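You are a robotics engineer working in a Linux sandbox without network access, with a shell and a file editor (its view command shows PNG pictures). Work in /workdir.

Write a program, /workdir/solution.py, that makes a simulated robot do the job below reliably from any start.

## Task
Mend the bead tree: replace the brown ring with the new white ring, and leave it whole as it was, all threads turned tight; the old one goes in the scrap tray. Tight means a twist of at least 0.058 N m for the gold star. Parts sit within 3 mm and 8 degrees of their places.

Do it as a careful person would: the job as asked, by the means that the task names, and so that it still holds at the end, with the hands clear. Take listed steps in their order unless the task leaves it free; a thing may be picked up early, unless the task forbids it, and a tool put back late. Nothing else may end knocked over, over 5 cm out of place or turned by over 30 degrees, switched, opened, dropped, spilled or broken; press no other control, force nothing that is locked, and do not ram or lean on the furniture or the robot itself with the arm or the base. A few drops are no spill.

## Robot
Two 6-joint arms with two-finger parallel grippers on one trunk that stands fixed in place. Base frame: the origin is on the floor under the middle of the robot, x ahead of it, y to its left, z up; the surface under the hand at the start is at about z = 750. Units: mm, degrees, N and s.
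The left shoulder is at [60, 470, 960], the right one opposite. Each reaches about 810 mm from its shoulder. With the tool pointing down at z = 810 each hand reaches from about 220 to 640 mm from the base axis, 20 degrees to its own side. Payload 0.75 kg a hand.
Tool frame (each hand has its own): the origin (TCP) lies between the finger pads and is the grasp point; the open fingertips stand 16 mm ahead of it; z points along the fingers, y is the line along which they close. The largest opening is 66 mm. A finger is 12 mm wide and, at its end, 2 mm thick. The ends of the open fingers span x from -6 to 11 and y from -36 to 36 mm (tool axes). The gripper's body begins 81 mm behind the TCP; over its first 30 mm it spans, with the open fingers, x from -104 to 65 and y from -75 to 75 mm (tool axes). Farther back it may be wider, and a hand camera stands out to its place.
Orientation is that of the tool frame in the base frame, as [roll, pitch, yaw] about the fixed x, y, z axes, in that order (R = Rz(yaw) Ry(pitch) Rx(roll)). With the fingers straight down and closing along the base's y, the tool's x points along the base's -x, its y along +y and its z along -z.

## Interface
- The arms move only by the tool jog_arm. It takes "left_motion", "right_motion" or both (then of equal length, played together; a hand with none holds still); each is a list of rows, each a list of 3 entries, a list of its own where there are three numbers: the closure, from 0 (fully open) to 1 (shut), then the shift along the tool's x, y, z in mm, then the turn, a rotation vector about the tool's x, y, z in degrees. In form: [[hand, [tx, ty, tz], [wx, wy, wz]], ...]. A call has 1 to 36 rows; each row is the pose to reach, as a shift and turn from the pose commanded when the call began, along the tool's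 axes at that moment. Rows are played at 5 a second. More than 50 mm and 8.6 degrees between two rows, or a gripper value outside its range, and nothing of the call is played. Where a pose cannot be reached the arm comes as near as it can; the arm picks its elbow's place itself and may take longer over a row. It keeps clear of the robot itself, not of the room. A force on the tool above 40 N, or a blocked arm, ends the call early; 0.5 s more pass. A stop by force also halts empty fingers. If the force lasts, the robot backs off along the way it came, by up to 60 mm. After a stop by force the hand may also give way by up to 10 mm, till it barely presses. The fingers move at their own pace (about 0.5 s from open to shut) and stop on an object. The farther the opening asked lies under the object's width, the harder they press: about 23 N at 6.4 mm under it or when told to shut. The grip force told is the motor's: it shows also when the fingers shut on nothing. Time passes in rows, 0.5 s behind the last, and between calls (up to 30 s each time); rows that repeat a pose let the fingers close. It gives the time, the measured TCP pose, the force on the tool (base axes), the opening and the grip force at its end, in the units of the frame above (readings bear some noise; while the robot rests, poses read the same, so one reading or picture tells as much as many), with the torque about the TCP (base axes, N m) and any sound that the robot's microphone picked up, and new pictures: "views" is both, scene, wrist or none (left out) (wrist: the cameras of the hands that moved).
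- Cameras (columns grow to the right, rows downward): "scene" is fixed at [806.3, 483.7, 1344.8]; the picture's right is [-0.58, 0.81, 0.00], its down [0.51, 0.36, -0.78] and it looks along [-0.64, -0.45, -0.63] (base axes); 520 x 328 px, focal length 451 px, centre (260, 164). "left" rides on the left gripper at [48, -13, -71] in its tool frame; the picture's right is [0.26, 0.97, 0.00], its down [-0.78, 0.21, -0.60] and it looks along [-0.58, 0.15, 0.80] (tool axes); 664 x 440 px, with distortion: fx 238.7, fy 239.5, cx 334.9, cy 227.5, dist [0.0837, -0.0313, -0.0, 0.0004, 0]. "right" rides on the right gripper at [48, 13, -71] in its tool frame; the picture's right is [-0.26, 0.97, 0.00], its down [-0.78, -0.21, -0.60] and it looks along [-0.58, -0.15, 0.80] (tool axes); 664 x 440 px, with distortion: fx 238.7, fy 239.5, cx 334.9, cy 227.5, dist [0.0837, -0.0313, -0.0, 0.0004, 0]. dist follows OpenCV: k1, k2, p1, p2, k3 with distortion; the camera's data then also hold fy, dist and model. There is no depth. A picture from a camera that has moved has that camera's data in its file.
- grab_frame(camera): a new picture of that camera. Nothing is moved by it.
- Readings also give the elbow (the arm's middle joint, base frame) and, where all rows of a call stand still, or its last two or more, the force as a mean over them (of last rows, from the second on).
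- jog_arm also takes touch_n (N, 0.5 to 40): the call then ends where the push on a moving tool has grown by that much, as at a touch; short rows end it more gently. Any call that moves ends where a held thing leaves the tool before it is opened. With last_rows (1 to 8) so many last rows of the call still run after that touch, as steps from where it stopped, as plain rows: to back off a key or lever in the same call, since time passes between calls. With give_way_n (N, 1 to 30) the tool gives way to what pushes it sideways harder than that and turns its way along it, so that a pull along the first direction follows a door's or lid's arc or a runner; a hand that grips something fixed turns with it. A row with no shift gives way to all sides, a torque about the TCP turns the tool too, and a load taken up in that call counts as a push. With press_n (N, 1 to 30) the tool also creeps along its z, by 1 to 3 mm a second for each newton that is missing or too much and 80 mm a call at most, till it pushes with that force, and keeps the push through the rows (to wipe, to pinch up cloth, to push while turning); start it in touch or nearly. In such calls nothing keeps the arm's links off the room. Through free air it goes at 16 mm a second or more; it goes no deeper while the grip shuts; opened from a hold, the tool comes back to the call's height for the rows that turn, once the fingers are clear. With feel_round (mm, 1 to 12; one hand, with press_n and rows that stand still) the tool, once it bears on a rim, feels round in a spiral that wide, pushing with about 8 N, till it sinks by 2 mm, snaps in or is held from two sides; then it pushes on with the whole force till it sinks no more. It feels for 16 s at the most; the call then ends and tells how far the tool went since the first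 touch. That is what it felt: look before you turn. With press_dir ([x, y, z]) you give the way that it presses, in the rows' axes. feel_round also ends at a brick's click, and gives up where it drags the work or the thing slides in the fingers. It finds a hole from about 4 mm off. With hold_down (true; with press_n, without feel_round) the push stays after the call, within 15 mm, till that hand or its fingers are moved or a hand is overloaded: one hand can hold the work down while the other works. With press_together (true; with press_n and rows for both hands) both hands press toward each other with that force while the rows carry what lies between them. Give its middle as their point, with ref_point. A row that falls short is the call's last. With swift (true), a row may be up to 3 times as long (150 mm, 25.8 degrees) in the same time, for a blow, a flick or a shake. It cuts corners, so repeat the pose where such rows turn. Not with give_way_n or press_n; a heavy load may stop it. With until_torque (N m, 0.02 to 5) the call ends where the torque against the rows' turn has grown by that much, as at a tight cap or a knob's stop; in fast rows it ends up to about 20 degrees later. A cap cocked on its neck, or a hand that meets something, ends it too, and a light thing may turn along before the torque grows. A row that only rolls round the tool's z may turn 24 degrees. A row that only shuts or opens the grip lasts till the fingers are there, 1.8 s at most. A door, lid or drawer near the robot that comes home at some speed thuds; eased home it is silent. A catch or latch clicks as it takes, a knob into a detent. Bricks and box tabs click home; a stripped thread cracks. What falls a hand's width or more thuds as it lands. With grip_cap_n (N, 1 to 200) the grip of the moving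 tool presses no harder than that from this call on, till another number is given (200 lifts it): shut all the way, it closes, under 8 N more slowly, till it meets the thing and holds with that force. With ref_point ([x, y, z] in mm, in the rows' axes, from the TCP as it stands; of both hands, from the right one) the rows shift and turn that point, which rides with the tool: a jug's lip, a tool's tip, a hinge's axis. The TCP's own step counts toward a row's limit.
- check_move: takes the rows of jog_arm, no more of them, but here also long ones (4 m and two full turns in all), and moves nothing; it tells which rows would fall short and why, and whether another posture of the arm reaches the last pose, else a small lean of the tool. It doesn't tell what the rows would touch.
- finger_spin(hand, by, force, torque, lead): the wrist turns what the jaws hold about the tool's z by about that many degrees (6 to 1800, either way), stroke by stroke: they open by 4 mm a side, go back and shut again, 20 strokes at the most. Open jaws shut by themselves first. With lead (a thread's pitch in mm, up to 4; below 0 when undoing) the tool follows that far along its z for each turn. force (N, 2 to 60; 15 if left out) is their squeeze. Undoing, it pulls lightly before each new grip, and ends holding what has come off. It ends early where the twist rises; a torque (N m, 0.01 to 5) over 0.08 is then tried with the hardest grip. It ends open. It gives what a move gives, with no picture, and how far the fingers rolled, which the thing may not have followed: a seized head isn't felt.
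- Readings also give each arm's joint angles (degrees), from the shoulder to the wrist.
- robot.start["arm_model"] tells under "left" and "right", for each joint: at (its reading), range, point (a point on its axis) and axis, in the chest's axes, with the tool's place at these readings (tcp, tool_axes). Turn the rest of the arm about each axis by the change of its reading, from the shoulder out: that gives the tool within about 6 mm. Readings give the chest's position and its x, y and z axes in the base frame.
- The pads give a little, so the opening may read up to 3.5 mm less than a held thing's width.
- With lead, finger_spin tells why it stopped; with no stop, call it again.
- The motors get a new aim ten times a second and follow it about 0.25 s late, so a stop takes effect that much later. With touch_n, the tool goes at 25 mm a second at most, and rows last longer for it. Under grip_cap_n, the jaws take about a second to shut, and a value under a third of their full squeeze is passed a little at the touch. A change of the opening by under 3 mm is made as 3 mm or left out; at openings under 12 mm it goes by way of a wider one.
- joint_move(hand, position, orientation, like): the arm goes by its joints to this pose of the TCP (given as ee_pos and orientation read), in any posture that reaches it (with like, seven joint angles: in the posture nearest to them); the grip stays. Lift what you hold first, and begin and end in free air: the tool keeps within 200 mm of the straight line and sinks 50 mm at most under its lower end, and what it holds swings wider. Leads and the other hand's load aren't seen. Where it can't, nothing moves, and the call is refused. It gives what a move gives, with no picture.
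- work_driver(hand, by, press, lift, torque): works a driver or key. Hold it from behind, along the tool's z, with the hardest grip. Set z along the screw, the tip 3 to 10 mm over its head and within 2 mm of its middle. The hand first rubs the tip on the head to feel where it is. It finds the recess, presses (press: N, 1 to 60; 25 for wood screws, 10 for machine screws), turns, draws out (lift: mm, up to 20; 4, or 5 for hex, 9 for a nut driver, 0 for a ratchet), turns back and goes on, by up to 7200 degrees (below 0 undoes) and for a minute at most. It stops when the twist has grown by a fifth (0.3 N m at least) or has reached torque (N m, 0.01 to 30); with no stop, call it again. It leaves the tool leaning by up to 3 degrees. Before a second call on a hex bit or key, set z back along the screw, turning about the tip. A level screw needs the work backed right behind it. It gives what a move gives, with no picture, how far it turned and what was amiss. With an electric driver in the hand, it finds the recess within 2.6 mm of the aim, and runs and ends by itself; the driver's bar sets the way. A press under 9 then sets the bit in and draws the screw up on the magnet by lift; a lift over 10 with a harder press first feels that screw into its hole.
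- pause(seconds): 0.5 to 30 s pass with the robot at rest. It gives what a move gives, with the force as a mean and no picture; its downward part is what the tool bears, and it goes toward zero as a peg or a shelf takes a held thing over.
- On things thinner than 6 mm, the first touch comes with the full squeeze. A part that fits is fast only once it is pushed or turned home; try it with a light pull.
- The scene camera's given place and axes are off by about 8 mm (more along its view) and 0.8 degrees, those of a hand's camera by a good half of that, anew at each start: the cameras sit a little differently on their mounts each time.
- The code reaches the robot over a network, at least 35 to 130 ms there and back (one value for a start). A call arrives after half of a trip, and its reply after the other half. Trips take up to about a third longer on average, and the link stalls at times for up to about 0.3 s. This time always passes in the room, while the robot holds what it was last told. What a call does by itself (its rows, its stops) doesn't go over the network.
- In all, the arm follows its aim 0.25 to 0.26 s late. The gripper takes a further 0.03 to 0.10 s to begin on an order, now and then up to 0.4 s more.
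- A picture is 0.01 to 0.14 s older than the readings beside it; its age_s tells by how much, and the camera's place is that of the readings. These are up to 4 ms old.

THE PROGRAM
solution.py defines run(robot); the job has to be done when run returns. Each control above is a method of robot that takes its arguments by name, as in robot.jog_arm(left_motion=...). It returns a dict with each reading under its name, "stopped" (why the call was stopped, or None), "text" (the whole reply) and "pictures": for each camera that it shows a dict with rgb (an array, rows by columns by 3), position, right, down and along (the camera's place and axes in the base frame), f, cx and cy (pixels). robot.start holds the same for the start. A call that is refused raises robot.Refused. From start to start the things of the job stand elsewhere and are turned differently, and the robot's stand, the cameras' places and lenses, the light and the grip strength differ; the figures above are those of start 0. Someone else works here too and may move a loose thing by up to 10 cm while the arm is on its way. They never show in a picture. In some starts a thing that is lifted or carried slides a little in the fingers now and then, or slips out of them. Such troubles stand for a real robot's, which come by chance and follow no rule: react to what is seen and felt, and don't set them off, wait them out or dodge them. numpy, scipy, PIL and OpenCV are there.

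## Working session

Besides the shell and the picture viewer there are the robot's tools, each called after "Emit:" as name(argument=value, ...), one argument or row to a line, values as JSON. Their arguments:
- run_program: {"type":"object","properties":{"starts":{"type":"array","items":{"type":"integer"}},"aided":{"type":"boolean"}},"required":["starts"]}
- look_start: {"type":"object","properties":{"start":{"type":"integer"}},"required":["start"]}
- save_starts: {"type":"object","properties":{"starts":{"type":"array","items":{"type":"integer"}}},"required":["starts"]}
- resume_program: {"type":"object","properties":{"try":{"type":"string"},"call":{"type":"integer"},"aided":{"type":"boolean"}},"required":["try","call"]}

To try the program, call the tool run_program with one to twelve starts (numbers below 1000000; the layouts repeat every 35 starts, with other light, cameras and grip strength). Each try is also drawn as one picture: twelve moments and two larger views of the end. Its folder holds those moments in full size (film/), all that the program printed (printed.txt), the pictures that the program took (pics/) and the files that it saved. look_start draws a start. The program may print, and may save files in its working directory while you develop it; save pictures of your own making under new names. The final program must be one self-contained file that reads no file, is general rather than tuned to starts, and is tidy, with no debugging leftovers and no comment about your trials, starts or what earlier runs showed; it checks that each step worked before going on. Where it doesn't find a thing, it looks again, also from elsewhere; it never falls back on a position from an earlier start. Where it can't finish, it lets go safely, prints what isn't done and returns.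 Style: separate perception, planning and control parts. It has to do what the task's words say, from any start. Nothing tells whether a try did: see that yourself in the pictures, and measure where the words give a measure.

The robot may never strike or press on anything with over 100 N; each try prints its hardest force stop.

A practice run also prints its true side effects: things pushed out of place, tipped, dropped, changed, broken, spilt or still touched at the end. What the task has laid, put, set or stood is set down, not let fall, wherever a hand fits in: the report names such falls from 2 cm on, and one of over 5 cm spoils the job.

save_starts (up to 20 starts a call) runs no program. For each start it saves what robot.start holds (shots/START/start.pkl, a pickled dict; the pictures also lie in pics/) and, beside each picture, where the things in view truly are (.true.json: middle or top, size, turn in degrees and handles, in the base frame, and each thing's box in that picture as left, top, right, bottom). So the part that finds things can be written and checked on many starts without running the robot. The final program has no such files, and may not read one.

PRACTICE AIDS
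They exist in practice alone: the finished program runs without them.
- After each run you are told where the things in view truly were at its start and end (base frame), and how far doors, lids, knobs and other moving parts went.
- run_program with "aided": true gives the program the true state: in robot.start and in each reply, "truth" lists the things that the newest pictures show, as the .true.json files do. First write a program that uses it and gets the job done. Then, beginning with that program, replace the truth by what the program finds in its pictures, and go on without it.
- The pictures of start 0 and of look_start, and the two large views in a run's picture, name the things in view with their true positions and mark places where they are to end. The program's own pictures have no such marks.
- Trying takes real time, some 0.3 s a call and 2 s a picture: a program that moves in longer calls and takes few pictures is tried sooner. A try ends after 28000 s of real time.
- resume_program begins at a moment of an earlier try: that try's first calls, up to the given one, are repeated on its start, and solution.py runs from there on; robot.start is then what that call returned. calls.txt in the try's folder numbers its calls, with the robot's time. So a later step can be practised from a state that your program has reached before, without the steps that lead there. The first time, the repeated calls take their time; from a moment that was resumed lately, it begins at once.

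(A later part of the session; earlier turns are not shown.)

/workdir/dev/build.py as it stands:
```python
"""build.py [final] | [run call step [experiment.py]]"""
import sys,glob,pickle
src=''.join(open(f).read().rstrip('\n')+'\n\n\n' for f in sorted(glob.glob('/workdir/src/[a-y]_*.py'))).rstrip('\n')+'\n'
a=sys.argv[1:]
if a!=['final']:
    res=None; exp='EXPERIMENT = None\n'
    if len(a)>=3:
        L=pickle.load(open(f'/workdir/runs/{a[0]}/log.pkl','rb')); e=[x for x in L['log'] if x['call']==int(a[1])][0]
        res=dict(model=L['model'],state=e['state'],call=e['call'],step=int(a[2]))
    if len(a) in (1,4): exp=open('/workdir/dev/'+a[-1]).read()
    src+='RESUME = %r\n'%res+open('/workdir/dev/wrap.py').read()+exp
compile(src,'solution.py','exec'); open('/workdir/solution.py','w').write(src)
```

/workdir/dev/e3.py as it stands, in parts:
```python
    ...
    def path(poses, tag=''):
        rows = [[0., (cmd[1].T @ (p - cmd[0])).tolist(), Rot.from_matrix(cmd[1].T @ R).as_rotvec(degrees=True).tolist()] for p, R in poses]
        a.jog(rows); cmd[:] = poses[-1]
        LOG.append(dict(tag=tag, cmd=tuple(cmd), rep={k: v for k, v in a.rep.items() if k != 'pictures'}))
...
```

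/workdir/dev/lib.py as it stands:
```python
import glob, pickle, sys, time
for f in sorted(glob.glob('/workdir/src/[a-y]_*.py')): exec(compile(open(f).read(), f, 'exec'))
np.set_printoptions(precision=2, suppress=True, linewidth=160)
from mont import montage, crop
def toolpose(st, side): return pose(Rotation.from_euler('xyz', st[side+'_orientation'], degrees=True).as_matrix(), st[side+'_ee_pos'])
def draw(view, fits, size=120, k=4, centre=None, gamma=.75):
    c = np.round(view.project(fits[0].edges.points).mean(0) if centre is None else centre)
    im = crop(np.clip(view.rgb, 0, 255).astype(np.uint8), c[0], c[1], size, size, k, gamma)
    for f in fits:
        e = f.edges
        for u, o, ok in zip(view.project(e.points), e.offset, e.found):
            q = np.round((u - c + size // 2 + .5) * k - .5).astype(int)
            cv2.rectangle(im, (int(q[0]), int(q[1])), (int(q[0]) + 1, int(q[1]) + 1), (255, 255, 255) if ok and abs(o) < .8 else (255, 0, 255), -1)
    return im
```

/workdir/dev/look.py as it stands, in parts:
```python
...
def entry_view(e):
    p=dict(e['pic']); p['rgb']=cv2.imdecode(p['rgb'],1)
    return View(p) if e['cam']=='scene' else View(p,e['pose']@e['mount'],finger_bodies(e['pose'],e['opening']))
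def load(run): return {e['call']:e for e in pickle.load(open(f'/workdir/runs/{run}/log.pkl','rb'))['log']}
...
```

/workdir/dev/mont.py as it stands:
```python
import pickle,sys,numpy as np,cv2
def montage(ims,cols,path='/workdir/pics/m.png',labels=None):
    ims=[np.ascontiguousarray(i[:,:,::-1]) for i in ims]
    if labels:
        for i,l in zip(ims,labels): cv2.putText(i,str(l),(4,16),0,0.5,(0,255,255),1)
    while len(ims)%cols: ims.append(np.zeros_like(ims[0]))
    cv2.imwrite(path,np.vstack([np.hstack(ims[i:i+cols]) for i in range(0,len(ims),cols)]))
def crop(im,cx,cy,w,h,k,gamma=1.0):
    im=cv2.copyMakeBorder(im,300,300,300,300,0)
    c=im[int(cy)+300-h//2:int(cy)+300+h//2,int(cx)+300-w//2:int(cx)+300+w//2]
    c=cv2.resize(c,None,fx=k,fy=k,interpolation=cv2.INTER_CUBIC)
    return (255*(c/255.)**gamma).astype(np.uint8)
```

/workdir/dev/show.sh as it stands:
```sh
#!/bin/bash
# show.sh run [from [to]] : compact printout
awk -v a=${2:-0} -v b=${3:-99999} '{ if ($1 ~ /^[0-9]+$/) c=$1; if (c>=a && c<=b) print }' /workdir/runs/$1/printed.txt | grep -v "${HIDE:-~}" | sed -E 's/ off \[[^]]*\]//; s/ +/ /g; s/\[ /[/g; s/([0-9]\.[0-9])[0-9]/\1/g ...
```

```bash
cd /workdir && for s in 2 4 6 11 19 27 28 33; do echo "== $s"; W=150 dev/show.sh 039_start$s | grep -E "Trying|Giving|drag_out|rough|stand_up|recover|Traceback|NOTE|slide_tree" ; done; tail -n 3 runs/039_start2/printed.txt | cut -c1-200; ls runs | tail -n 10
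```

```text
== 2
 17 30 slide_tree
Trying again: the blue ring is not where it was
 448 746 recover
Trying again: the star has shifted in the fingers
 618 1009 recover
 863 1437 slide_tree
== 4
== 6
== 11
 17 31 slide_tree
Trying again: the white ring is not where it was
 342 605 recover
 755 1313 slide_tree
== 19
== 27
Trying again: the white ring is not where it was
 329 565 recover
== 28
== 33
Trying again: stopped in row 17 (left hand): the held thing left the tool; the commanded pose is now the measured one
 257 465 recover
Trying again: the red ring is not where it was
 366 650 recover
 892 1485      ~ survey  0.72 [443.12  38.04 788.71] [0.27 0.25] 0.8 0.5 0.7 0.8 0.9 0.7
 892 1485   ~survey True [443.59  38.48 788.8 ] lean [ 3.97 -0.86 -0.  ] off [ 0.55  0.07 -0.6  -0.25  0.36  0.19 -0.17 -0.06  0.08 -0.18 -0.08  0.08] black m [442, 32, 793] y-93 t0
                                                                                                                                                                                                        
037_start19
038_start18
039_start11
039_start19
039_start2
039_start27
039_start28
039_start33
039_start4
039_start6
```

View /workdir/runs/039_start2/film.png

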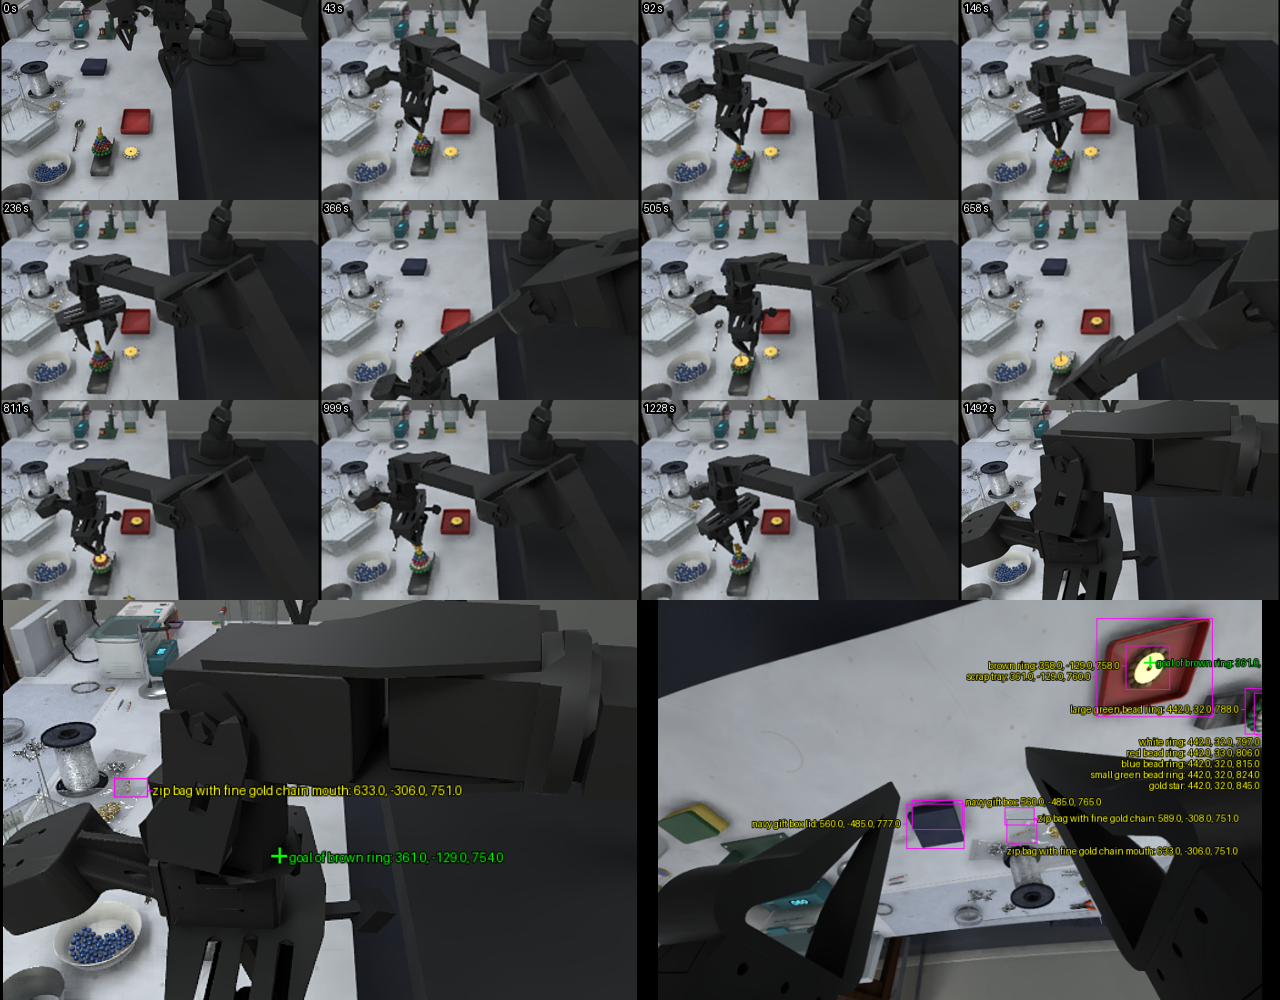

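```bash
cd /workdir && W=150 dev/show.sh 039_start4 | grep -E "turned|lifts|STOP|crown|unscrew|thread_on" | cut -c1-150 | tail -n 42; grep -n -i -E "tight|thread|twist|torque" runs/039_start4/calls.txt | tail -n 5 | cut -c1-250; ls runs/039_start4 | head
```

```text
 20 38 unscrew
 32 60 turned -216 False z 40.9 hd -1 q6 169 star [390, 120, 846] y125 t0 | plinth [390, 120, 793] y-90 t0
 39 73 turned -180 False z 41.3 hd -0 q6 169 star [392, 120, 846] y-55 t1 | plinth [391, 120, 793] y-90 t1
 48 88 turned -181 False z 41.6 hd -0 q6 169 star [390, 120, 846] y125 t0 | plinth [390, 120, 793] y-90 t0
 55 102 turned -180 False z 42.0 hd -0 q6 170 star [390, 120, 847] y-55 t0 | plinth [390, 120, 793] y-90 t0
 69 123 turned -181 False z 42.3 hd -0 q6 170 star [391, 120, 847] y125 t0 | plinth [391, 120, 793] y-90 t0
 77 137 turned -180 False z 42.7 hd -0 q6 170 star [391, 120, 847] y-55 t0 | plinth [391, 120, 793] y-90 t0
 84 150 turned -182 False z 43.0 hd -0 q6 170 star [391, 120, 848] y125 t0 | plinth [391, 120, 793] y-90 t0
 93 166 turned -179 False z 43.4 hd -0 q6 170 star [393, 120, 848] y-55 t0 | plinth [393, 120, 793] y-89 t0
 100 179 turned -183 False z 43.7 hd 1 q6 169 star [393, 120, 848] y125 t0 | plinth [392, 120, 793] y-89 t0
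 107 191 turned -180 False z 44.1 hd 1 q6 169 star [393, 120, 849] y-56 t0 | plinth [393, 120, 793] y-89 t0
 114 205 turned -182 False z 44.4 hd 1 q6 170 star [394, 120, 849] y124 t0 | plinth [394, 120, 793] y-90 t0
 128 225 turned -94 False z 44.6 hd -0 q6 82 star [394, 120, 849] y-142 t0 | plinth [394, 120, 793] y-90 t0
 139 244 turned -269 False z 44.9 hd -0 q6 169 star [395, 119, 850] y125 t1 | plinth [395, 119, 793] y-90 t0
 144 250 lifts True
 318 558 thread_on
 373 644 thread_on
 423 724 thread_on
 473 804 thread_on
 502 847 crown
 523 887 thread_on
 542 922 turned 200 False z 44.5 hd -1 q6 -151 star [390, 123, 849] y165 t0 | plinth [390, 123, 793] y-90 t0
 557 942 lifts False
 569 964 turned 360 False z 44.1 hd -1 q6 -169 star [385, 128, 849] y-34 t0 | plinth [385, 128, 793] y-90 t0
 580 986 turned 360 False z 43.8 hd -1 q6 -169 star [385, 129, 848] y146 t0 | plinth [385, 129, 793] y-90 t0
 594 1011 turned 360 False z 43.4 hd -1 q6 -169 star [385, 129, 848] y-34 t0 | plinth [385, 129, 793] y-90 t0
 606 1035 turned 360 False z 43.1 hd -1 q6 -170 star [385, 129, 848] y146 t0 | plinth [385, 129, 793] y-90 t0
 613 1051 turned 360 False z 42.7 hd -1 q6 -170 star [385, 130, 847] y-34 t0 | plinth [385, 130, 793] y-90 t0
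 621 1070 turned 360 False z 42.4 hd -1 q6 -170 star [385, 130, 847] y146 t0 | plinth [385, 130, 793] y-90 t0
 628 1086 turned 360 False z 42.0 hd -1 q6 -170 star [385, 130, 847] y-35 t0 | plinth [385, 130, 793] y-90 t0
 637 1106 turned 360 False z 41.7 hd -1 q6 -169 star [386, 130, 846] y145 t0 | plinth [386, 130, 793] y-90 t0
 645 1125 turned 360 False z 41.3 hd -1 q6 -169 star [386, 130, 846] y-34 t0 | plinth [386, 130, 793] y-90 t0
 653 1143 turned 360 False z 41.0 hd -1 q6 -170 star [386, 130, 846] y146 t0 | plinth [386, 130, 793] y-90 t0
 660 1153 STOP stopped in row 16 (left hand): the torque grew by the amount asked; the commanded pose is now the measured one q [48. 30. 0. 86. -3. 64
 660 1159 turned 360 True z 40.7 hd -1 q6 -157 star [386, 131, 845] y-22 t0 | plinth [386, 131, 793] y-90 t0
 670 1174 STOP stopped in row 8 (left hand): the torque grew by the amount asked; the commanded pose is now the measured one q [48. 30. 0. 86. -3. 63.
 670 1178 turned 90 True z 40.6 hd -1 q6 1 star [386, 131, 845] y-42 t0 | plinth [386, 131, 793] y-91 t0
calls.txt
film
film.png
log.pkl
pics
printed.txt
solution.py
```

```bash
cd /workdir && python3 - <<'E'
import glob,re
for f in sorted(glob.glob('runs/0[23]*/printed.txt')):
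    L=open(f).read().split('\n')
    T=[l for l in L if re.search(r'turned (200|90|360)',l) and 'gold st' in l]
    if not T: continue
    first=[l for l in T if 'turned 200' in l]
    snug=[l for l in T if 'turned 360 True' in l]; tight=[l for l in T if 'turned 90 True' in l]
    g=lambda l:(re.findall(r'y(-?\d+) t',l), re.findall(r'q6 (-?\d+)',l), re.findall(r' z ([\d.]+)',l))
    if tight: print(f[5:17], 'first',[g(l)[0] for l in first],'snug',g(snug[-1])[0] if snug else None,'tight',g(tight[-1]))
E
```

```text
028_start1/p first [['160', '-89']] snug ['-38', '-90'] tight (['-45', '-90'], ['5'], ['40.6'])
031_start0/p first [['159', '-90']] snug ['-48', '-91'] tight (['-49', '-90'], ['163'], ['40.6'])
031_start2/p first [['158', '-88']] snug ['-49', '-88'] tight (['-54', '-88'], ['-8'], ['40.6'])
031_start4/p first [['165', '-90']] snug ['-29', '-89'] tight (['-38', '-89'], ['6'], ['40.6'])
031_start9/p first [['165', '-90']] snug ['-33', '-90'] tight (['-36', '-89'], ['10'], ['40.6'])
034_start10/ first [['161', '-89']] snug ['-28', '-88'] tight (['-38', '-89'], ['0'], ['40.6'])
034_start11/ first [['162', '-91']] snug ['-41', '-93'] tight (['-44', '-93'], ['164'], ['40.6'])
034_start12/ first [['158', '-88']] snug ['-39', '-90'] tight (['-43', '-90'], ['9'], ['40.6'])
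034_start13/ first [['159', '-87']] snug ['-50', '-84'] tight (['-50', '-83'], ['164'], ['40.6'])
034_start23/ first [['163', '-88']] snug ['-108', '-90'] tight (['-117', '-90'], ['106'], ['40.5'])
034_start34/ first [['60', '-91']] snug ['144', '-90'] tight (['141', '-88'], ['89'], ['40.6'])
034_start5/p first [['160', '-90']] snug ['-43', '-91'] tight (['-45', '-90'], ['164'], ['40.6'])
034_start6/p first [['162', '-89']] snug ['-33', '-89'] tight (['-52', '-89'], ['-10'], ['40.6'])
034_start7/p first [['158', '-90']] snug ['-39', '-89'] tight (['-56', '-90'], ['-6'], ['40.6'])
034_start8/p first [['157', '-87']] snug ['-37', '-87'] tight (['-49', '-88'], ['-2'], ['40.6'])
036_start17/ first [['-20', '-89']] snug ['139', '-89'] tight (['134', '-90'], ['7'], ['40.6'])
039_start11/ first [['161', '-89']] snug ['-55', '-89'] tight (['-57', '-89'], ['152'], ['40.6'])
039_start19/ first [['161', '-90']] snug ['-39', '-89'] tight (['-43', '-89'], ['8'], ['40.6'])
039_start2/p first [['158', '-91']] snug ['-53', '-94'] tight (['-54', '-94'], ['-9'], ['40.6'])
039_start27/ first [['159', '-89']] snug ['-40', '-89'] tight (['-44', '-89'], ['10'], ['40.6'])
039_start28/ first [['161', '-90']] snug ['-41', '-92'] tight (['-46', '-92'], ['8'], ['40.6'])
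039_start33/ first [['162', '-90']] snug ['-37', '-90'] tight (['-41', '-90'], ['9'], ['40.6'])
039_start4/p first [['165', '-90']] snug ['-22', '-90'] tight (['-42', '-91'], ['1'], ['40.6'])
039_start6/p first [['161', '-89']] snug ['-34', '-90'] tight (['-50', '-91'], ['-7'], ['40.6'])
```

```bash
cd /workdir && cp -r src dev/src_v5 && python3 dev/build.py drops.py && python3 -c "import solution"
```

```text
(no output)
```

Emit:
run_program(
  starts=[0,18,19,15],
  aided=true,
)

```text
start 0: the program ran to its end; ended at 772 s after 390 calls; force stops 0; side effects: none; picture: runs/040_start0/film.png
truly, at the start (base frame, mm): large green bead ring middle [490.0, 170.0, 788.0], turned -90.0 degrees; white ring middle [407.0, 318.0, 754.0], turned 30.0 degrees; red bead ring middle [490.0, 170.0, 806.0], turned -90.0 degrees; blue bead ring middle [490.0, 170.0, 815.0], turned -90.0 degrees; small green bead ring middle [490.0, 170.0, 824.0], turned -90.0 degrees; gold star middle [490.0, 170.0, 845.0], turned -90.0 degrees; brown ring middle [490.0, 170.0, 797.0], turned -90.0 degrees; scrap tray top [402.0, 128.0, 754.0], turned -95.0 degrees; scrap tray middle [402.0, 128.0, 760.0], turned -95.0 degrees; black marble plinth middle [490.0, 170.0, 793.0], turned -90.0 degrees; bead spoon middle [585.0, 80.0, 757.0], turned -85.0 degrees; tare key middle [594.0, 409.0, 768.0], slid to -0.0 (shut 0.0, open 2.0); bead sorting dish middle [620.0, 220.0, 763.0], turned -90.0 degrees; zip bag with fine gold chain middle [639.0, -158.0, 751.0], turned -90.0 degrees; steel weighing cup middle [660.0, 325.0, 770.0], turned -90.0 degrees; big-eye needle middle [734.0, 33.0, 860.0], turned -120.0 degrees
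truly, at the end (base frame, mm): large green bead ring middle [494.0, 171.0, 788.0], turned -88.0 degrees; white ring middle [407.0, 318.0, 754.0], turned 30.0 degrees; red bead ring middle [494.0, 171.0, 806.0], turned -88.0 degrees; blue bead ring middle [494.0, 171.0, 815.0], turned -88.0 degrees; small green bead ring middle [494.0, 171.0, 824.0], turned -88.0 degrees; brown ring middle [494.0, 171.0, 797.0], turned -88.0 degrees; scrap tray top [402.0, 128.0, 754.0], turned -95.0 degrees; scrap tray middle [402.0, 128.0, 760.0], turned -95.0 degrees; black marble plinth middle [494.0, 171.0, 793.0], turned -88.0 degrees; navy gift box lid middle [610.0, -335.0, 777.0], turned -90.0 degrees; navy gift box middle [610.0, -335.0, 765.0], turned -90.0 degrees; bead sorting dish middle [620.0, 220.0, 763.0], turned -90.0 degrees
truly, parts that move: tare key slides from 0 (shut) to 2 (open) mm: -0 at the start, -0 to -0 on the way, -0 at the end
able:gold star
 387  762      ~ fit_loose tipped 0.00 [558.52 213.37 746.48] [0. 0.] 
Trying again: the gold star is not where it was
Giving up: it went wrong too often. Not done: taking off the gold star, taking off the small green ring, taking off the blue ring, taking off the red ring, putting the brown ring in the scrap tray, putting on the white ring, putting on the red ring, putting on the blue ring, putting on the small green ring, screwing the gold star on tight, sliding the tree back.

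start 18: the program ran to its end; ended at 2357 s after 1323 calls; force stops 0; side effects: none; picture: runs/040_start18/film.png
truly, at the start (base frame, mm): large green bead ring middle [390.0, 20.0, 788.0], turned -90.0 degrees; white ring middle [273.0, 118.0, 754.0], turned -18.0 degrees; red bead ring middle [390.0, 20.0, 806.0], turned -90.0 degrees; blue bead ring middle [390.0, 20.0, 815.0], turned -90.0 degrees; small green bead ring middle [390.0, 20.0, 824.0], turned -90.0 degrees; gold star middle [390.0, 20.0, 845.0], turned -90.0 degrees; brown ring middle [390.0, 20.0, 797.0], turned -90.0 degrees; scrap tray top [310.0, -130.0, 754.0], turned -90.0 degrees; scrap tray middle [310.0, -130.0, 760.0], turned -90.0 degrees; black marble plinth middle [390.0, 20.0, 793.0], turned -90.0 degrees; bead spoon middle [485.0, -70.0, 757.0], turned -85.0 degrees; big-eye needle middle [634.0, -117.0, 860.0], turned -120.0 degrees; pearl stringing needle middle [642.0, -111.0, 831.0], turned -120.0 degrees; bead sorting dish middle [520.0, 70.0, 763.0], turned -90.0 degrees; zip bag with silver chain middle [597.0, -173.0, 752.0], turned -90.0 degrees; zip bag with fine gold chain middle [539.0, -308.0, 751.0], turned -90.0 degrees
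truly, at the end (base frame, mm): large green bead ring middle [382.0, 27.0, 788.0], turned -85.0 degrees; white ring middle [381.0, 27.0, 797.0], turned -65.0 degrees; red bead ring middle [382.0, 28.0, 806.0], turned 84.0 degrees; blue bead ring middle [382.0, 27.0, 815.0], turned 135.0 degrees; small green bead ring middle [382.0, 27.0, 824.0], turned -160.0 degrees; gold star middle [381.0, 28.0, 845.0], turned -41.0 degrees; brown ring middle [298.0, -130.0, 758.0], turned -74.0 degrees; scrap tray top [302.0, -129.0, 754.0], turned -87.0 degrees; yellow polishing cloth middle [323.0, 558.0, 751.0], its own corners [[230.0, 647.0, 751.0], [233.0, 470.0, 752.0], [411.0, 472.0, 753.0], [407.0, 649.0, 751.0]], 100% lying open; tare key middle [494.0, 259.0, 768.0], slid to -0.0 (shut 0.0, open 2.0); navy gift box lid middle [510.0, -485.0, 777.0], turned -90.0 degrees; navy gift box middle [510.0, -485.0, 765.0], turned -90.0 degrees; gram scale middle [548.0, 300.0, 761.0], turned -90.0 degrees; zip bag with fine gold chain middle [539.0, -308.0, 751.0], turned -90.0 degrees; scrap tray middle [302.0, -129.0, 760.0], turned -87.0 degrees; zip bag with fine gold chain mouth middle [583.0, -306.0, 751.0], turned to -0.0 degrees (shut -60.0, open 60.0)
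truly, parts that move: tare key slides from 0 (shut) to 2 (open) mm: -0 at the start, -0 to -0 on the way, -0 at the end; zip bag with fine gold chain mouth turns from -60 (shut) to 60 (open) degrees: -0 at the start, -0 to -0 on the way, -0 at the end
w by the amount asked; the commanded pose is now the measured one q [56. 45.  0. 59. -4. 74. 12.] F [-6.3, 10.2, -0.3]
1315 2342   turned 90 True z 40.6 hd 1 q6 12 gold st [382, 28, 845] y-41 t0 | black m [382, 28, 793] y-89 t0
1320 2350      ~ survey  0.80 [379.81  17.76 784.14] [0.25 0.27] 0.8 0.6 0.8 0.9 0.9 0.8
1320 2350   ~survey True [380.25  18.24 784.19] lean [-4.    2.08  0.04] off [ 0.34  0.02 -0.7   0.01  0.38  0.24  0.26 -0.03  0.47 -0.21 -0.27 -0.01] black m [381, 28, 793] y-89 t0

start 19: the program ran to its end; ended at 2230 s after 1379 calls; force stops 0; side effects: none; picture: runs/040_start19/film.png
truly, at the start (base frame, mm): large green bead ring middle [340.0, 120.0, 788.0], turned -90.0 degrees; white ring middle [233.0, 151.0, 754.0], turned -165.0 degrees; red bead ring middle [340.0, 120.0, 806.0], turned -90.0 degrees; blue bead ring middle [340.0, 120.0, 815.0], turned -90.0 degrees; small green bead ring middle [340.0, 120.0, 824.0], turned -90.0 degrees; gold star middle [340.0, 120.0, 845.0], turned -90.0 degrees; brown ring middle [340.0, 120.0, 797.0], turned -90.0 degrees; scrap tray top [260.0, -30.0, 754.0], turned -90.0 degrees; scrap tray middle [260.0, -30.0, 760.0], turned -90.0 degrees; bead spoon middle [435.0, 30.0, 757.0], turned -85.0 degrees; big-eye needle middle [584.0, -17.0, 860.0], turned -120.0 degrees; black marble plinth middle [340.0, 120.0, 793.0], turned -90.0 degrees; pearl stringing needle middle [592.0, -11.0, 831.0], turned -120.0 degrees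; tare key middle [444.0, 359.0, 768.0], slid to -0.0 (shut 0.0, open 2.0); zip bag with silver chain middle [547.0, -73.0, 752.0], turned -90.0 degrees; bead sorting dish middle [470.0, 170.0, 763.0], turned -90.0 degrees
truly, at the end (base frame, mm): large green bead ring middle [336.0, 125.0, 788.0], turned -72.0 degrees; white ring middle [335.0, 125.0, 797.0], turned 75.0 degrees; red bead ring middle [335.0, 124.0, 806.0], turned -31.0 degrees; blue bead ring middle [335.0, 125.0, 815.0], turned -104.0 degrees; small green bead ring middle [335.0, 125.0, 824.0], turned 75.0 degrees; gold star middle [335.0, 125.0, 845.0], turned -45.0 degrees; brown ring middle [259.0, -37.0, 758.0], turned 79.0 degrees; scrap tray top [259.0, -34.0, 754.0], turned -92.0 degrees; navy gift box lid middle [460.0, -385.0, 777.0], turned -90.0 degrees; navy gift box middle [460.0, -385.0, 765.0], turned -90.0 degrees; gram scale middle [498.0, 400.0, 761.0], turned -90.0 degrees; steel weighing cup middle [510.0, 275.0, 770.0], turned -90.0 degrees; black marble plinth middle [335.0, 125.0, 793.0], turned -89.0 degrees; bead sorting dish middle [470.0, 170.0, 763.0], turned -90.0 degrees; display board middle [450.0, 600.0, 750.0], turned -86.0 degrees; empty bead pot lid middle [590.0, 540.0, 805.0], turned -90.0 degrees
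truly, parts that move: tare key slides from 0 (shut) to 2 (open) mm: -0 at the start, -0 to -0 on the way, -0 at the end; zip bag with silver clasps mouth turns from -60 (shut) to 60 (open) degrees: -0.1 at the start, -0.1 to -0.1 on the way, -0.1 at the end
 by the amount asked; the commanded pose is now the measured one q [53. 25.  0. 95. -2. 59.  7.] F [-1.2, 0.9, 1.4]
1372 2217   turned 90 True z 40.6 hd -0 q6 7 gold st [335, 125, 845] y-45 t0 | black m [335, 125, 793] y-89 t0
1377 2225      ~ survey  0.79 [333.83 120.24 782.62] [0.35 0.12] 0.8 0.8 0.7 0.8 0.9 0.8
1377 2225   ~survey True [334.46 120.45 782.7 ] lean [-1.72  1.2   0.01] off [ 0.85  0.16 -0.7  -0.19  0.1  -0.06 -0.15  0.17 -0.12 -0.03  0.   -0.02] black m [335, 125, 793] y-89 t0

start 15: the program ran to its end; ended at 2760 s after 1614 calls; force stops 0; side effects: none; picture: runs/040_start15/film.png
truly, at the start (base frame, mm): large green bead ring middle [440.0, 20.0, 788.0], turned -90.0 degrees; white ring middle [371.0, 129.0, 754.0], turned 152.0 degrees; red bead ring middle [440.0, 20.0, 806.0], turned -90.0 degrees; blue bead ring middle [440.0, 20.0, 815.0], turned -90.0 degrees; small green bead ring middle [440.0, 20.0, 824.0], turned -90.0 degrees; gold star middle [440.0, 20.0, 845.0], turned -90.0 degrees; brown ring middle [440.0, 20.0, 797.0], turned -90.0 degrees; scrap tray top [360.0, -130.0, 754.0], turned -90.0 degrees; scrap tray middle [360.0, -130.0, 760.0], turned -90.0 degrees; black marble plinth middle [440.0, 20.0, 793.0], turned -90.0 degrees; bead spoon middle [535.0, -70.0, 757.0], turned -85.0 degrees; tare key middle [544.0, 259.0, 768.0], slid to -0.0 (shut 0.0, open 2.0); big-eye needle middle [684.0, -117.0, 860.0], turned -120.0 degrees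; bead sorting dish middle [570.0, 70.0, 763.0], turned -90.0 degrees; zip bag with fine gold chain middle [589.0, -308.0, 751.0], turned -90.0 degrees; steel weighing cup middle [610.0, 175.0, 770.0], turned -90.0 degrees
truly, at the end (base frame, mm): large green bead ring middle [439.0, 27.0, 788.0], turned -55.0 degrees; white ring middle [439.0, 26.0, 797.0], turned -121.0 degrees; red bead ring middle [438.0, 27.0, 806.0], turned 113.0 degrees; blue bead ring middle [438.0, 27.0, 815.0], turned -158.0 degrees; small green bead ring middle [438.0, 27.0, 824.0], turned 125.0 degrees; gold star middle [438.0, 27.0, 845.0], turned -53.0 degrees; brown ring middle [363.0, -134.0, 758.0], turned 31.0 degrees; scrap tray top [360.0, -131.0, 754.0], turned -90.0 degrees; yellow polishing cloth middle [373.0, 558.0, 751.0], its own corners [[280.0, 647.0, 751.0], [284.0, 470.0, 752.0], [461.0, 472.0, 753.0], [457.0, 649.0, 751.0]], 100% lying open; navy gift box lid middle [560.0, -485.0, 777.0], turned -90.0 degrees; scrap tray middle [360.0, -131.0, 760.0], turned -90.0 degrees; navy gift box middle [560.0, -485.0, 765.0], turned -90.0 degrees; display board middle [550.0, 500.0, 750.0], turned -86.0 degrees; zip bag with fine gold chain middle [589.0, -308.0, 751.0], turned -90.0 degrees; gram scale middle [598.0, 300.0, 761.0], turned -90.0 degrees; zip bag with fine gold chain mouth middle [633.0, -306.0, 751.0], turned to -0.0 degrees (shut -60.0, open 60.0)
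truly, parts that move: tare key slides from 0 (shut) to 2 (open) mm: -0 at the start, -0 to -0 on the way, -0 at the end; zip bag with fine gold chain mouth turns from -60 (shut) to 60 (open) degrees: -0 at the start, -0 to -0 on the way, -0 at the end
 0.8 0.9 0.6
1589 2721   ~track [425.56  49.93 790.97] 
1592 2726       ~ track  0.70 [425.71  49.75 790.88] [0. 0.] 0.8 0.5 0.7 0.8 0.7 0.6
1592 2726    ~track [425.71  49.75 790.88] 
1606 2745   lowered False felt [1.41 0.26]
1611 2753      ~ survey  0.74 [432.8   18.24 791.33] [0.32 0.1 ] 0.7 0.7 0.7 0.8 0.8 0.7
1611 2753   ~survey True [433.36  18.42 791.43] lean [ 7.01  4.49 -0.07] off [ 0.56 -0.21 -0.3  -0.37  0.26 -0.04 -0.23  0.19 -0.18  0.31 -0.04  0.05] black m [438, 27, 793] y-87 t0
```

```bash
cd /workdir && HIDE=xx W=150 dev/show.sh 040_start0 150 300 | grep -v "~ track\|~track\|~ survey\|~survey" | head -n 90; cat dev/look.py
```

```text
 151 255 check_top
 153 258 set_aside:star
 155 263 spot [404. 240. 746.4]
 155 263 find_loose:star
 157 267 ~ fit_loose star 0.5 [515.0 275.8 746.5 ] [-0.3 13.1] 
 157 267 ~ fit_loose fallen 0.8 [521.9 289.4 743.9] [2.3 0.9] 
 157 267 ~ fit_loose tipped 0.5 [511.8 284.6 746.5] [-5.1 -1.1] 
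 157 267 ~ fit_loose tipped 0.5 [510.5 275.5 746.5] [-4.5 3.5] 
 157 267 FOUND square [520.1 287.5 750.6] star [518, 276, 755] y155 t99 | plinth [494, 171, 793] y-88 t0
 157 267 take_from_table:star
 161 276 ~ fit_loose fallen 0.7 [520.9 287.2 749.4] [3.6 -1.1] 
 163 281 ~ fit_loose fallen 0.9 [520.8 286.8 751.3] [5.2 0.3] 
 165 284 ~ fit_loose fallen 0.9 [520.7 287.0 752.3] [5.6 -0.0] 
 167 288 lowered True felt [0.8 0.1 ]
 168 289 grip 27.4 [2.8 0. 14.2] star [517, 276, 756] y157 t98
 170 292 ~ fit_held fallen 0.8 [519.2 287.7 763.6] [6.3 -1.3] 
 170 292 stand_up
 182 322 ~ fit_held fallen 0.8 [432.4 533.7 784.3] [0.5 0.5] 
 182 322 lay
 189 331 lowered False felt [1.0 0.2]
 189 331 release [431.7 535.8 747.2] table 746.5 star [434, 527, 757] y-161 t97
 193 337 ~ fit_loose fallen 0.8 [432.1 536.3 749.7] [2.4 2.8] 
 197 344 ~ fit_loose fallen 0.8 [445.7 530.0 755.1] [4.6 0.5] 
 199 348 ~ fit_loose fallen 0.8 [442.7 531.4 757.5] [-4. 0.2] 
 201 352 ~ fit_loose fallen 0.8 [442.5 531.5 758.1] [-3.4 2.9] 
 207 360 lowered True felt [0.9 0.2]
 208 361 grip 26.7 [-3.4 0. 14.1] star [437, 528, 756] y-166 t99
 210 364 ~ fit_held fallen 0.8 [445.3 531.7 772.1] [-5.0 4.4] 
 221 384 lowered False felt [1.0 0.2]
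 221 384 release [385.6 654.1 771.6] table 746.5 star [393, 641, 768] y-165 t21
 224 389 find_loose:star
 249 451 FOUND None [430. 596.5 746.4] star [390, 639, 768] y-163 t3 | plinth [494, 171, 793] y-88 t0
 249 451 drag_out:star
 251 457 spot [404. 240. 746.4]
 257 469 plinth heading -87 shifted [3.9 1.7 0.0]
Trying again: the star is not where it was
 259 475 recover
 261 478 set_aside:star
 264 484 spot [400. 236. 746.7]
 264 484 find_loose:star
 266 489 ~ fit_loose star 0.4 [408.9 301.9 746.5 ] [1.3 4.1 ] 
 266 489 ~ fit_loose fallen 0.3 [409.5 310.6 755.9] [-0.7 0. ] 
 266 489 ~ fit_loose tipped 0.3 [410.0 317.4 746.5 ] [-3.0 -1.3 ] 
 266 489 ~ fit_loose tipped 0.4 [416.2 315.2 746.4] [0.2 1.7 ] 
 268 494 ~ fit_loose star 0.2 [414.7 307.4 746.5] [-2.5 7.9] 
 268 494 ~ fit_loose fallen 0.4 [407.0 315.1 770.6] [-1.6 -0.9] 
 268 494 ~ fit_loose tipped 0.4 [416.9 304.9 746.4] [1.5 0.5] 
 268 494 ~ fit_loose tipped 0.4 [422.9 313.4 746.3] [-1.0 6.0] 
 276 512 ~ fit_loose star 0.9 [531.2 206.7 746.4] [-5.6 -1.9] 
 276 512 ~ fit_loose fallen 0.8 [547.1 204.2 752.2] [0.7 0.2] 
 276 512 ~ fit_loose tipped 0.9 [541.4 208.7 746.4] [0.8 0.7] 
 276 512 ~ fit_loose tipped 0.7 [533.0 205.7 746.4] [-2.1 0.8] 
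 276 512 FOUND square [541.4 208.7 746.4] star [390, 639, 768] y-163 t3 | plinth [494, 171, 793] y-88 t0
 276 512 take_from_table:star
 280 525 ~ fit_loose tipped 0.0 [522.9 212.4 746.4] [0. 0.] 
Trying again: the star is not where it was
 280 525 recover
 282 529 set_aside:star
 285 537 spot [484. 352. 746.7]
 285 537 find_loose:star
 291 548 ~ fit_loose star 0.4 [413.3 322.8 746.4] [2.0 1.4] 
 291 548 ~ fit_loose fallen 0.4 [411.9 312.9 740.7] [0.4 0.7] 
 291 548 ~ fit_loose tipped 0.6 [416.8 310.8 746.4] [0.0 -0.0] 
 291 548 ~ fit_loose tipped 0.8 [414.6 311.0 746.4] [2.0 -2.0] 
 291 548 FOUND square [414.6 311.0 746.4] star [390, 639, 768] y-163 t3 | plinth [494, 171, 793] y-88 t0
 291 548 drag_out:star
 293 554 spot [484. 348. 746.7]
 299 566 plinth heading -87 shifted [3.8 2.2 -0.4]
"""look.py run size k call call ... : draws the logged fits"""
import sys; sys.path.insert(0,'/workdir/dev')
exec(open('/workdir/dev/lib.py').read())
def entry_view(e):
    p=dict(e['pic']); p['rgb']=cv2.imdecode(p['rgb'],1)
    return View(p) if e['cam']=='scene' else View(p,e['pose']@e['mount'],finger_bodies(e['pose'],e['opening']))
def load(run): return {e['call']:e for e in pickle.load(open(f'/workdir/runs/{run}/log.pkl','rb'))['log']}
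if __name__=='__main__' and sys.argv[0].endswith('look.py'):
    L=load(sys.argv[1]); size,k=int(sys.argv[2]),int(sys.argv[3]); ims=[]
    for c in sys.argv[4:]:
        e=L[int(c)]; v=entry_view(e); print(c,e['pose'][:3,3],e['pic'].get('age_s'))
        F=e.get('fits',[]); cen=np.round(v.project(F[-1][3]).mean(0)) if F and len(F[-1][3]) else np.array([330,260.])
        im=crop(np.clip(v.rgb,0,255).astype(np.uint8),cen[0],cen[1],size,size,k,.75)
        for f in F[-1:]:
            for u,ok in zip(v.project(f[3]),f[4]):
                q=np.round((u-cen+size//2+.5)*k-.5).astype(int); cv2.rectangle(im,(int(q[0]),int(q[1])),(int(q[0])+1,int(q[1])+1),(255,255,255) if ok else (255,0,255),-1)
        ims.append(im)
    montage(ims,min(len(ims),max(1,1300//(size*k))),labels=sys.argv[4:])
```

```bash
cd /workdir && for s in 18 19 15; do echo "== $s"; W=130 dev/show.sh 040_start$s | grep -E "DROP|Trying|Giving|drag_out|stand_up|Traceback" ; done
```

```text
== 18
 145 252 DROP star [26.0 58.6]
Trying again: dropped
 154 268 drag_out:star
 253 448 DROP small green ring [26.0 58.6]
Trying again: dropped
 264 467 drag_out:small green ring
 368 638 DROP blue ring [-2.5 -31.0]
Trying again: dropped
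Trying again: the fingers missed the blue ring
 461 806 DROP red ring [11.5 -39.9]
Trying again: dropped
 532 928 DROP brown ring [-16.2 38.0]
Trying again: dropped
 608 1055 DROP white ring [-19.1 43.1]
Trying again: dropped
 861 1453 DROP star [9.3 23.9]
Trying again: dropped
Trying again: the star is not where it was
Trying again: the star is not where it was
 902 1554 drag_out:star
 986 1717 stand_up
Trying again: the fingers missed the star
1029 1804 drag_out:star
1094 1920 stand_up
Trying again: the star has slipped out
== 19
 164 267 DROP star [15.4 -52.9]
Trying again: dropped
 174 284 drag_out:star
 278 463 DROP small green ring [25.6 53.1]
Trying again: dropped
 339 575 DROP blue ring [-28.4 29.5]
Trying again: dropped
Trying again: the hand does not sink
Trying again: the hand does not sink
 475 726 drag_out:blue ring
 596 909 DROP red ring [-17.7 -25.6]
Trying again: dropped
 655 1012 DROP brown ring [24.3 57.8]
Trying again: dropped
 668 1035 drag_out:brown ring
Trying again: the fingers missed the brown ring
 732 1137 drag_out:brown ring
 779 1223 drag_out:brown ring
 883 1398 DROP white ring [6.2 -48.3]
Trying again: dropped
1129 1772 DROP star [-9.0 24.0]
Trying again: dropped
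1156 1820 stand_up
== 15
 193 319 DROP star [10.9 57.2]
Trying again: dropped
 202 335 drag_out:star
 275 462 stand_up
Trying again: stopped in row 8 (left hand): the held thing left the tool; the commanded pose is now the measured one
 340 581 stand_up
 464 795 DROP small green ring [-16.3 20.6]
Trying again: dropped
 526 899 DROP blue ring [25.2 49.6 ]
Trying again: dropped
 537 918 drag_out:blue ring
 644 1091 DROP red ring [30.3 -47.7]
Trying again: dropped
 726 1231 DROP brown ring [-8.9 60.8]
Trying again: dropped
 739 1254 drag_out:brown ring
 868 1463 DROP white ring [26.5 23.3]
Trying again: dropped
1135 1878 DROP star [19.9 26.2]
Trying again: dropped
1181 1967 drag_out:star
1245 2084 stand_up
Trying again: stopped in row 5 (left hand): the held thing left the tool; the commanded pose is now the measured one
1306 2200 stand_up
Trying again: stopped in row 5 (left hand): the held thing left the tool; the commanded pose is now the measured one
```

```bash
cd /workdir && python3 dev/look.py 040_start0 200 2 276 291 224 && cat dev/lib.py | head -n 30; grep -c . runs/040_start0/calls.txt; ls runs/040_start0/pics | tr '\n' ' ' | cut -c1-900
```

```text
276 [423.   93.9 994.3] 0.032
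291 [528.9 244.5 999.5] 0.03
390
000_left.json 000_left.png 000_right.json 000_right.png 000_scene.json 000_scene.png 004_scene.json 004_scene.png 005_left.json 005_left.png 006_right.json 006_right.png 010_left.json 010_left.png 012_left.json 012_left.png 016_left.json 016_left.png 019_left.json 019_left.png 021_left.json 021_left.png 024_left.json 024_left.png 026_left.json 026_left.png 030_left.json 030_left.png 034_left.json 034_left.png 043_left.json 043_left.png 053_left.json 053_left.png 062_left.json 062_left.png 071_left.json 071_left.png 084_left.json 084_left.png 094_left.json 094_left.png 103_left.json 103_left.png 112_left.json 112_left.png 133_left.json 133_left.png 141_left.json 141_left.png 151_left.json 151_left.png 161_left.json 161_left.png 174_left.json 174_left.png 185_left.json 185_left.png 188_left.json 188_left.png 190_left.json 190_left.png 194_left.json 194_left.png 197_left.json 197_left.png 1Traceback (most recent call last):
  File "/workdir/dev/look.py", line 11, in <module>
    e=L[int(c)]; v=entry_view(e); print(c,e['pose'][:3,3],e['pic'].get('age_s'))
      ~^^^^^^^^
KeyError: 224
```

View /workdir/pics/m.png

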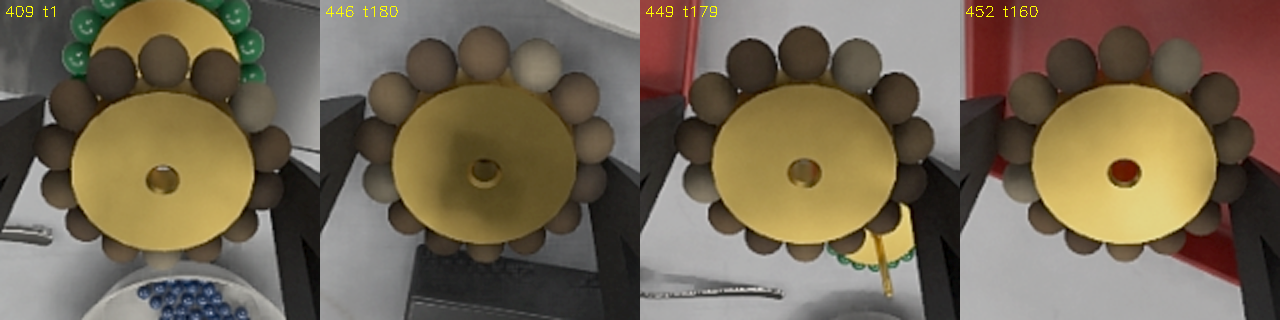

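```bash
cd /workdir && python3 - <<'E'
import sys; sys.path.insert(0,'/workdir/dev')
from look import *
L=load('040_start0'); print([c for c in L if 168<c<300])
cs=[c for c in L if 170<c<182][:3]+[c for c in L if 224<c<232][:1]+[276,291]
ims=[cv2.resize(np.clip(entry_view(L[c]).rgb,0,255).astype(np.uint8),(498,330)) for c in cs]
montage(ims,3,labels=[str(c) for c in cs])
E
```

```text
[170, 173, 175, 177, 179, 182, 193, 197, 199, 201, 210, 227, 229, 231, 233, 235, 237, 239, 241, 243, 245, 247, 249, 251, 254, 257, 259, 264, 266, 268, 270, 272, 274, 276, 280, 285, 287, 289, 291, 293, 296, 299]
```

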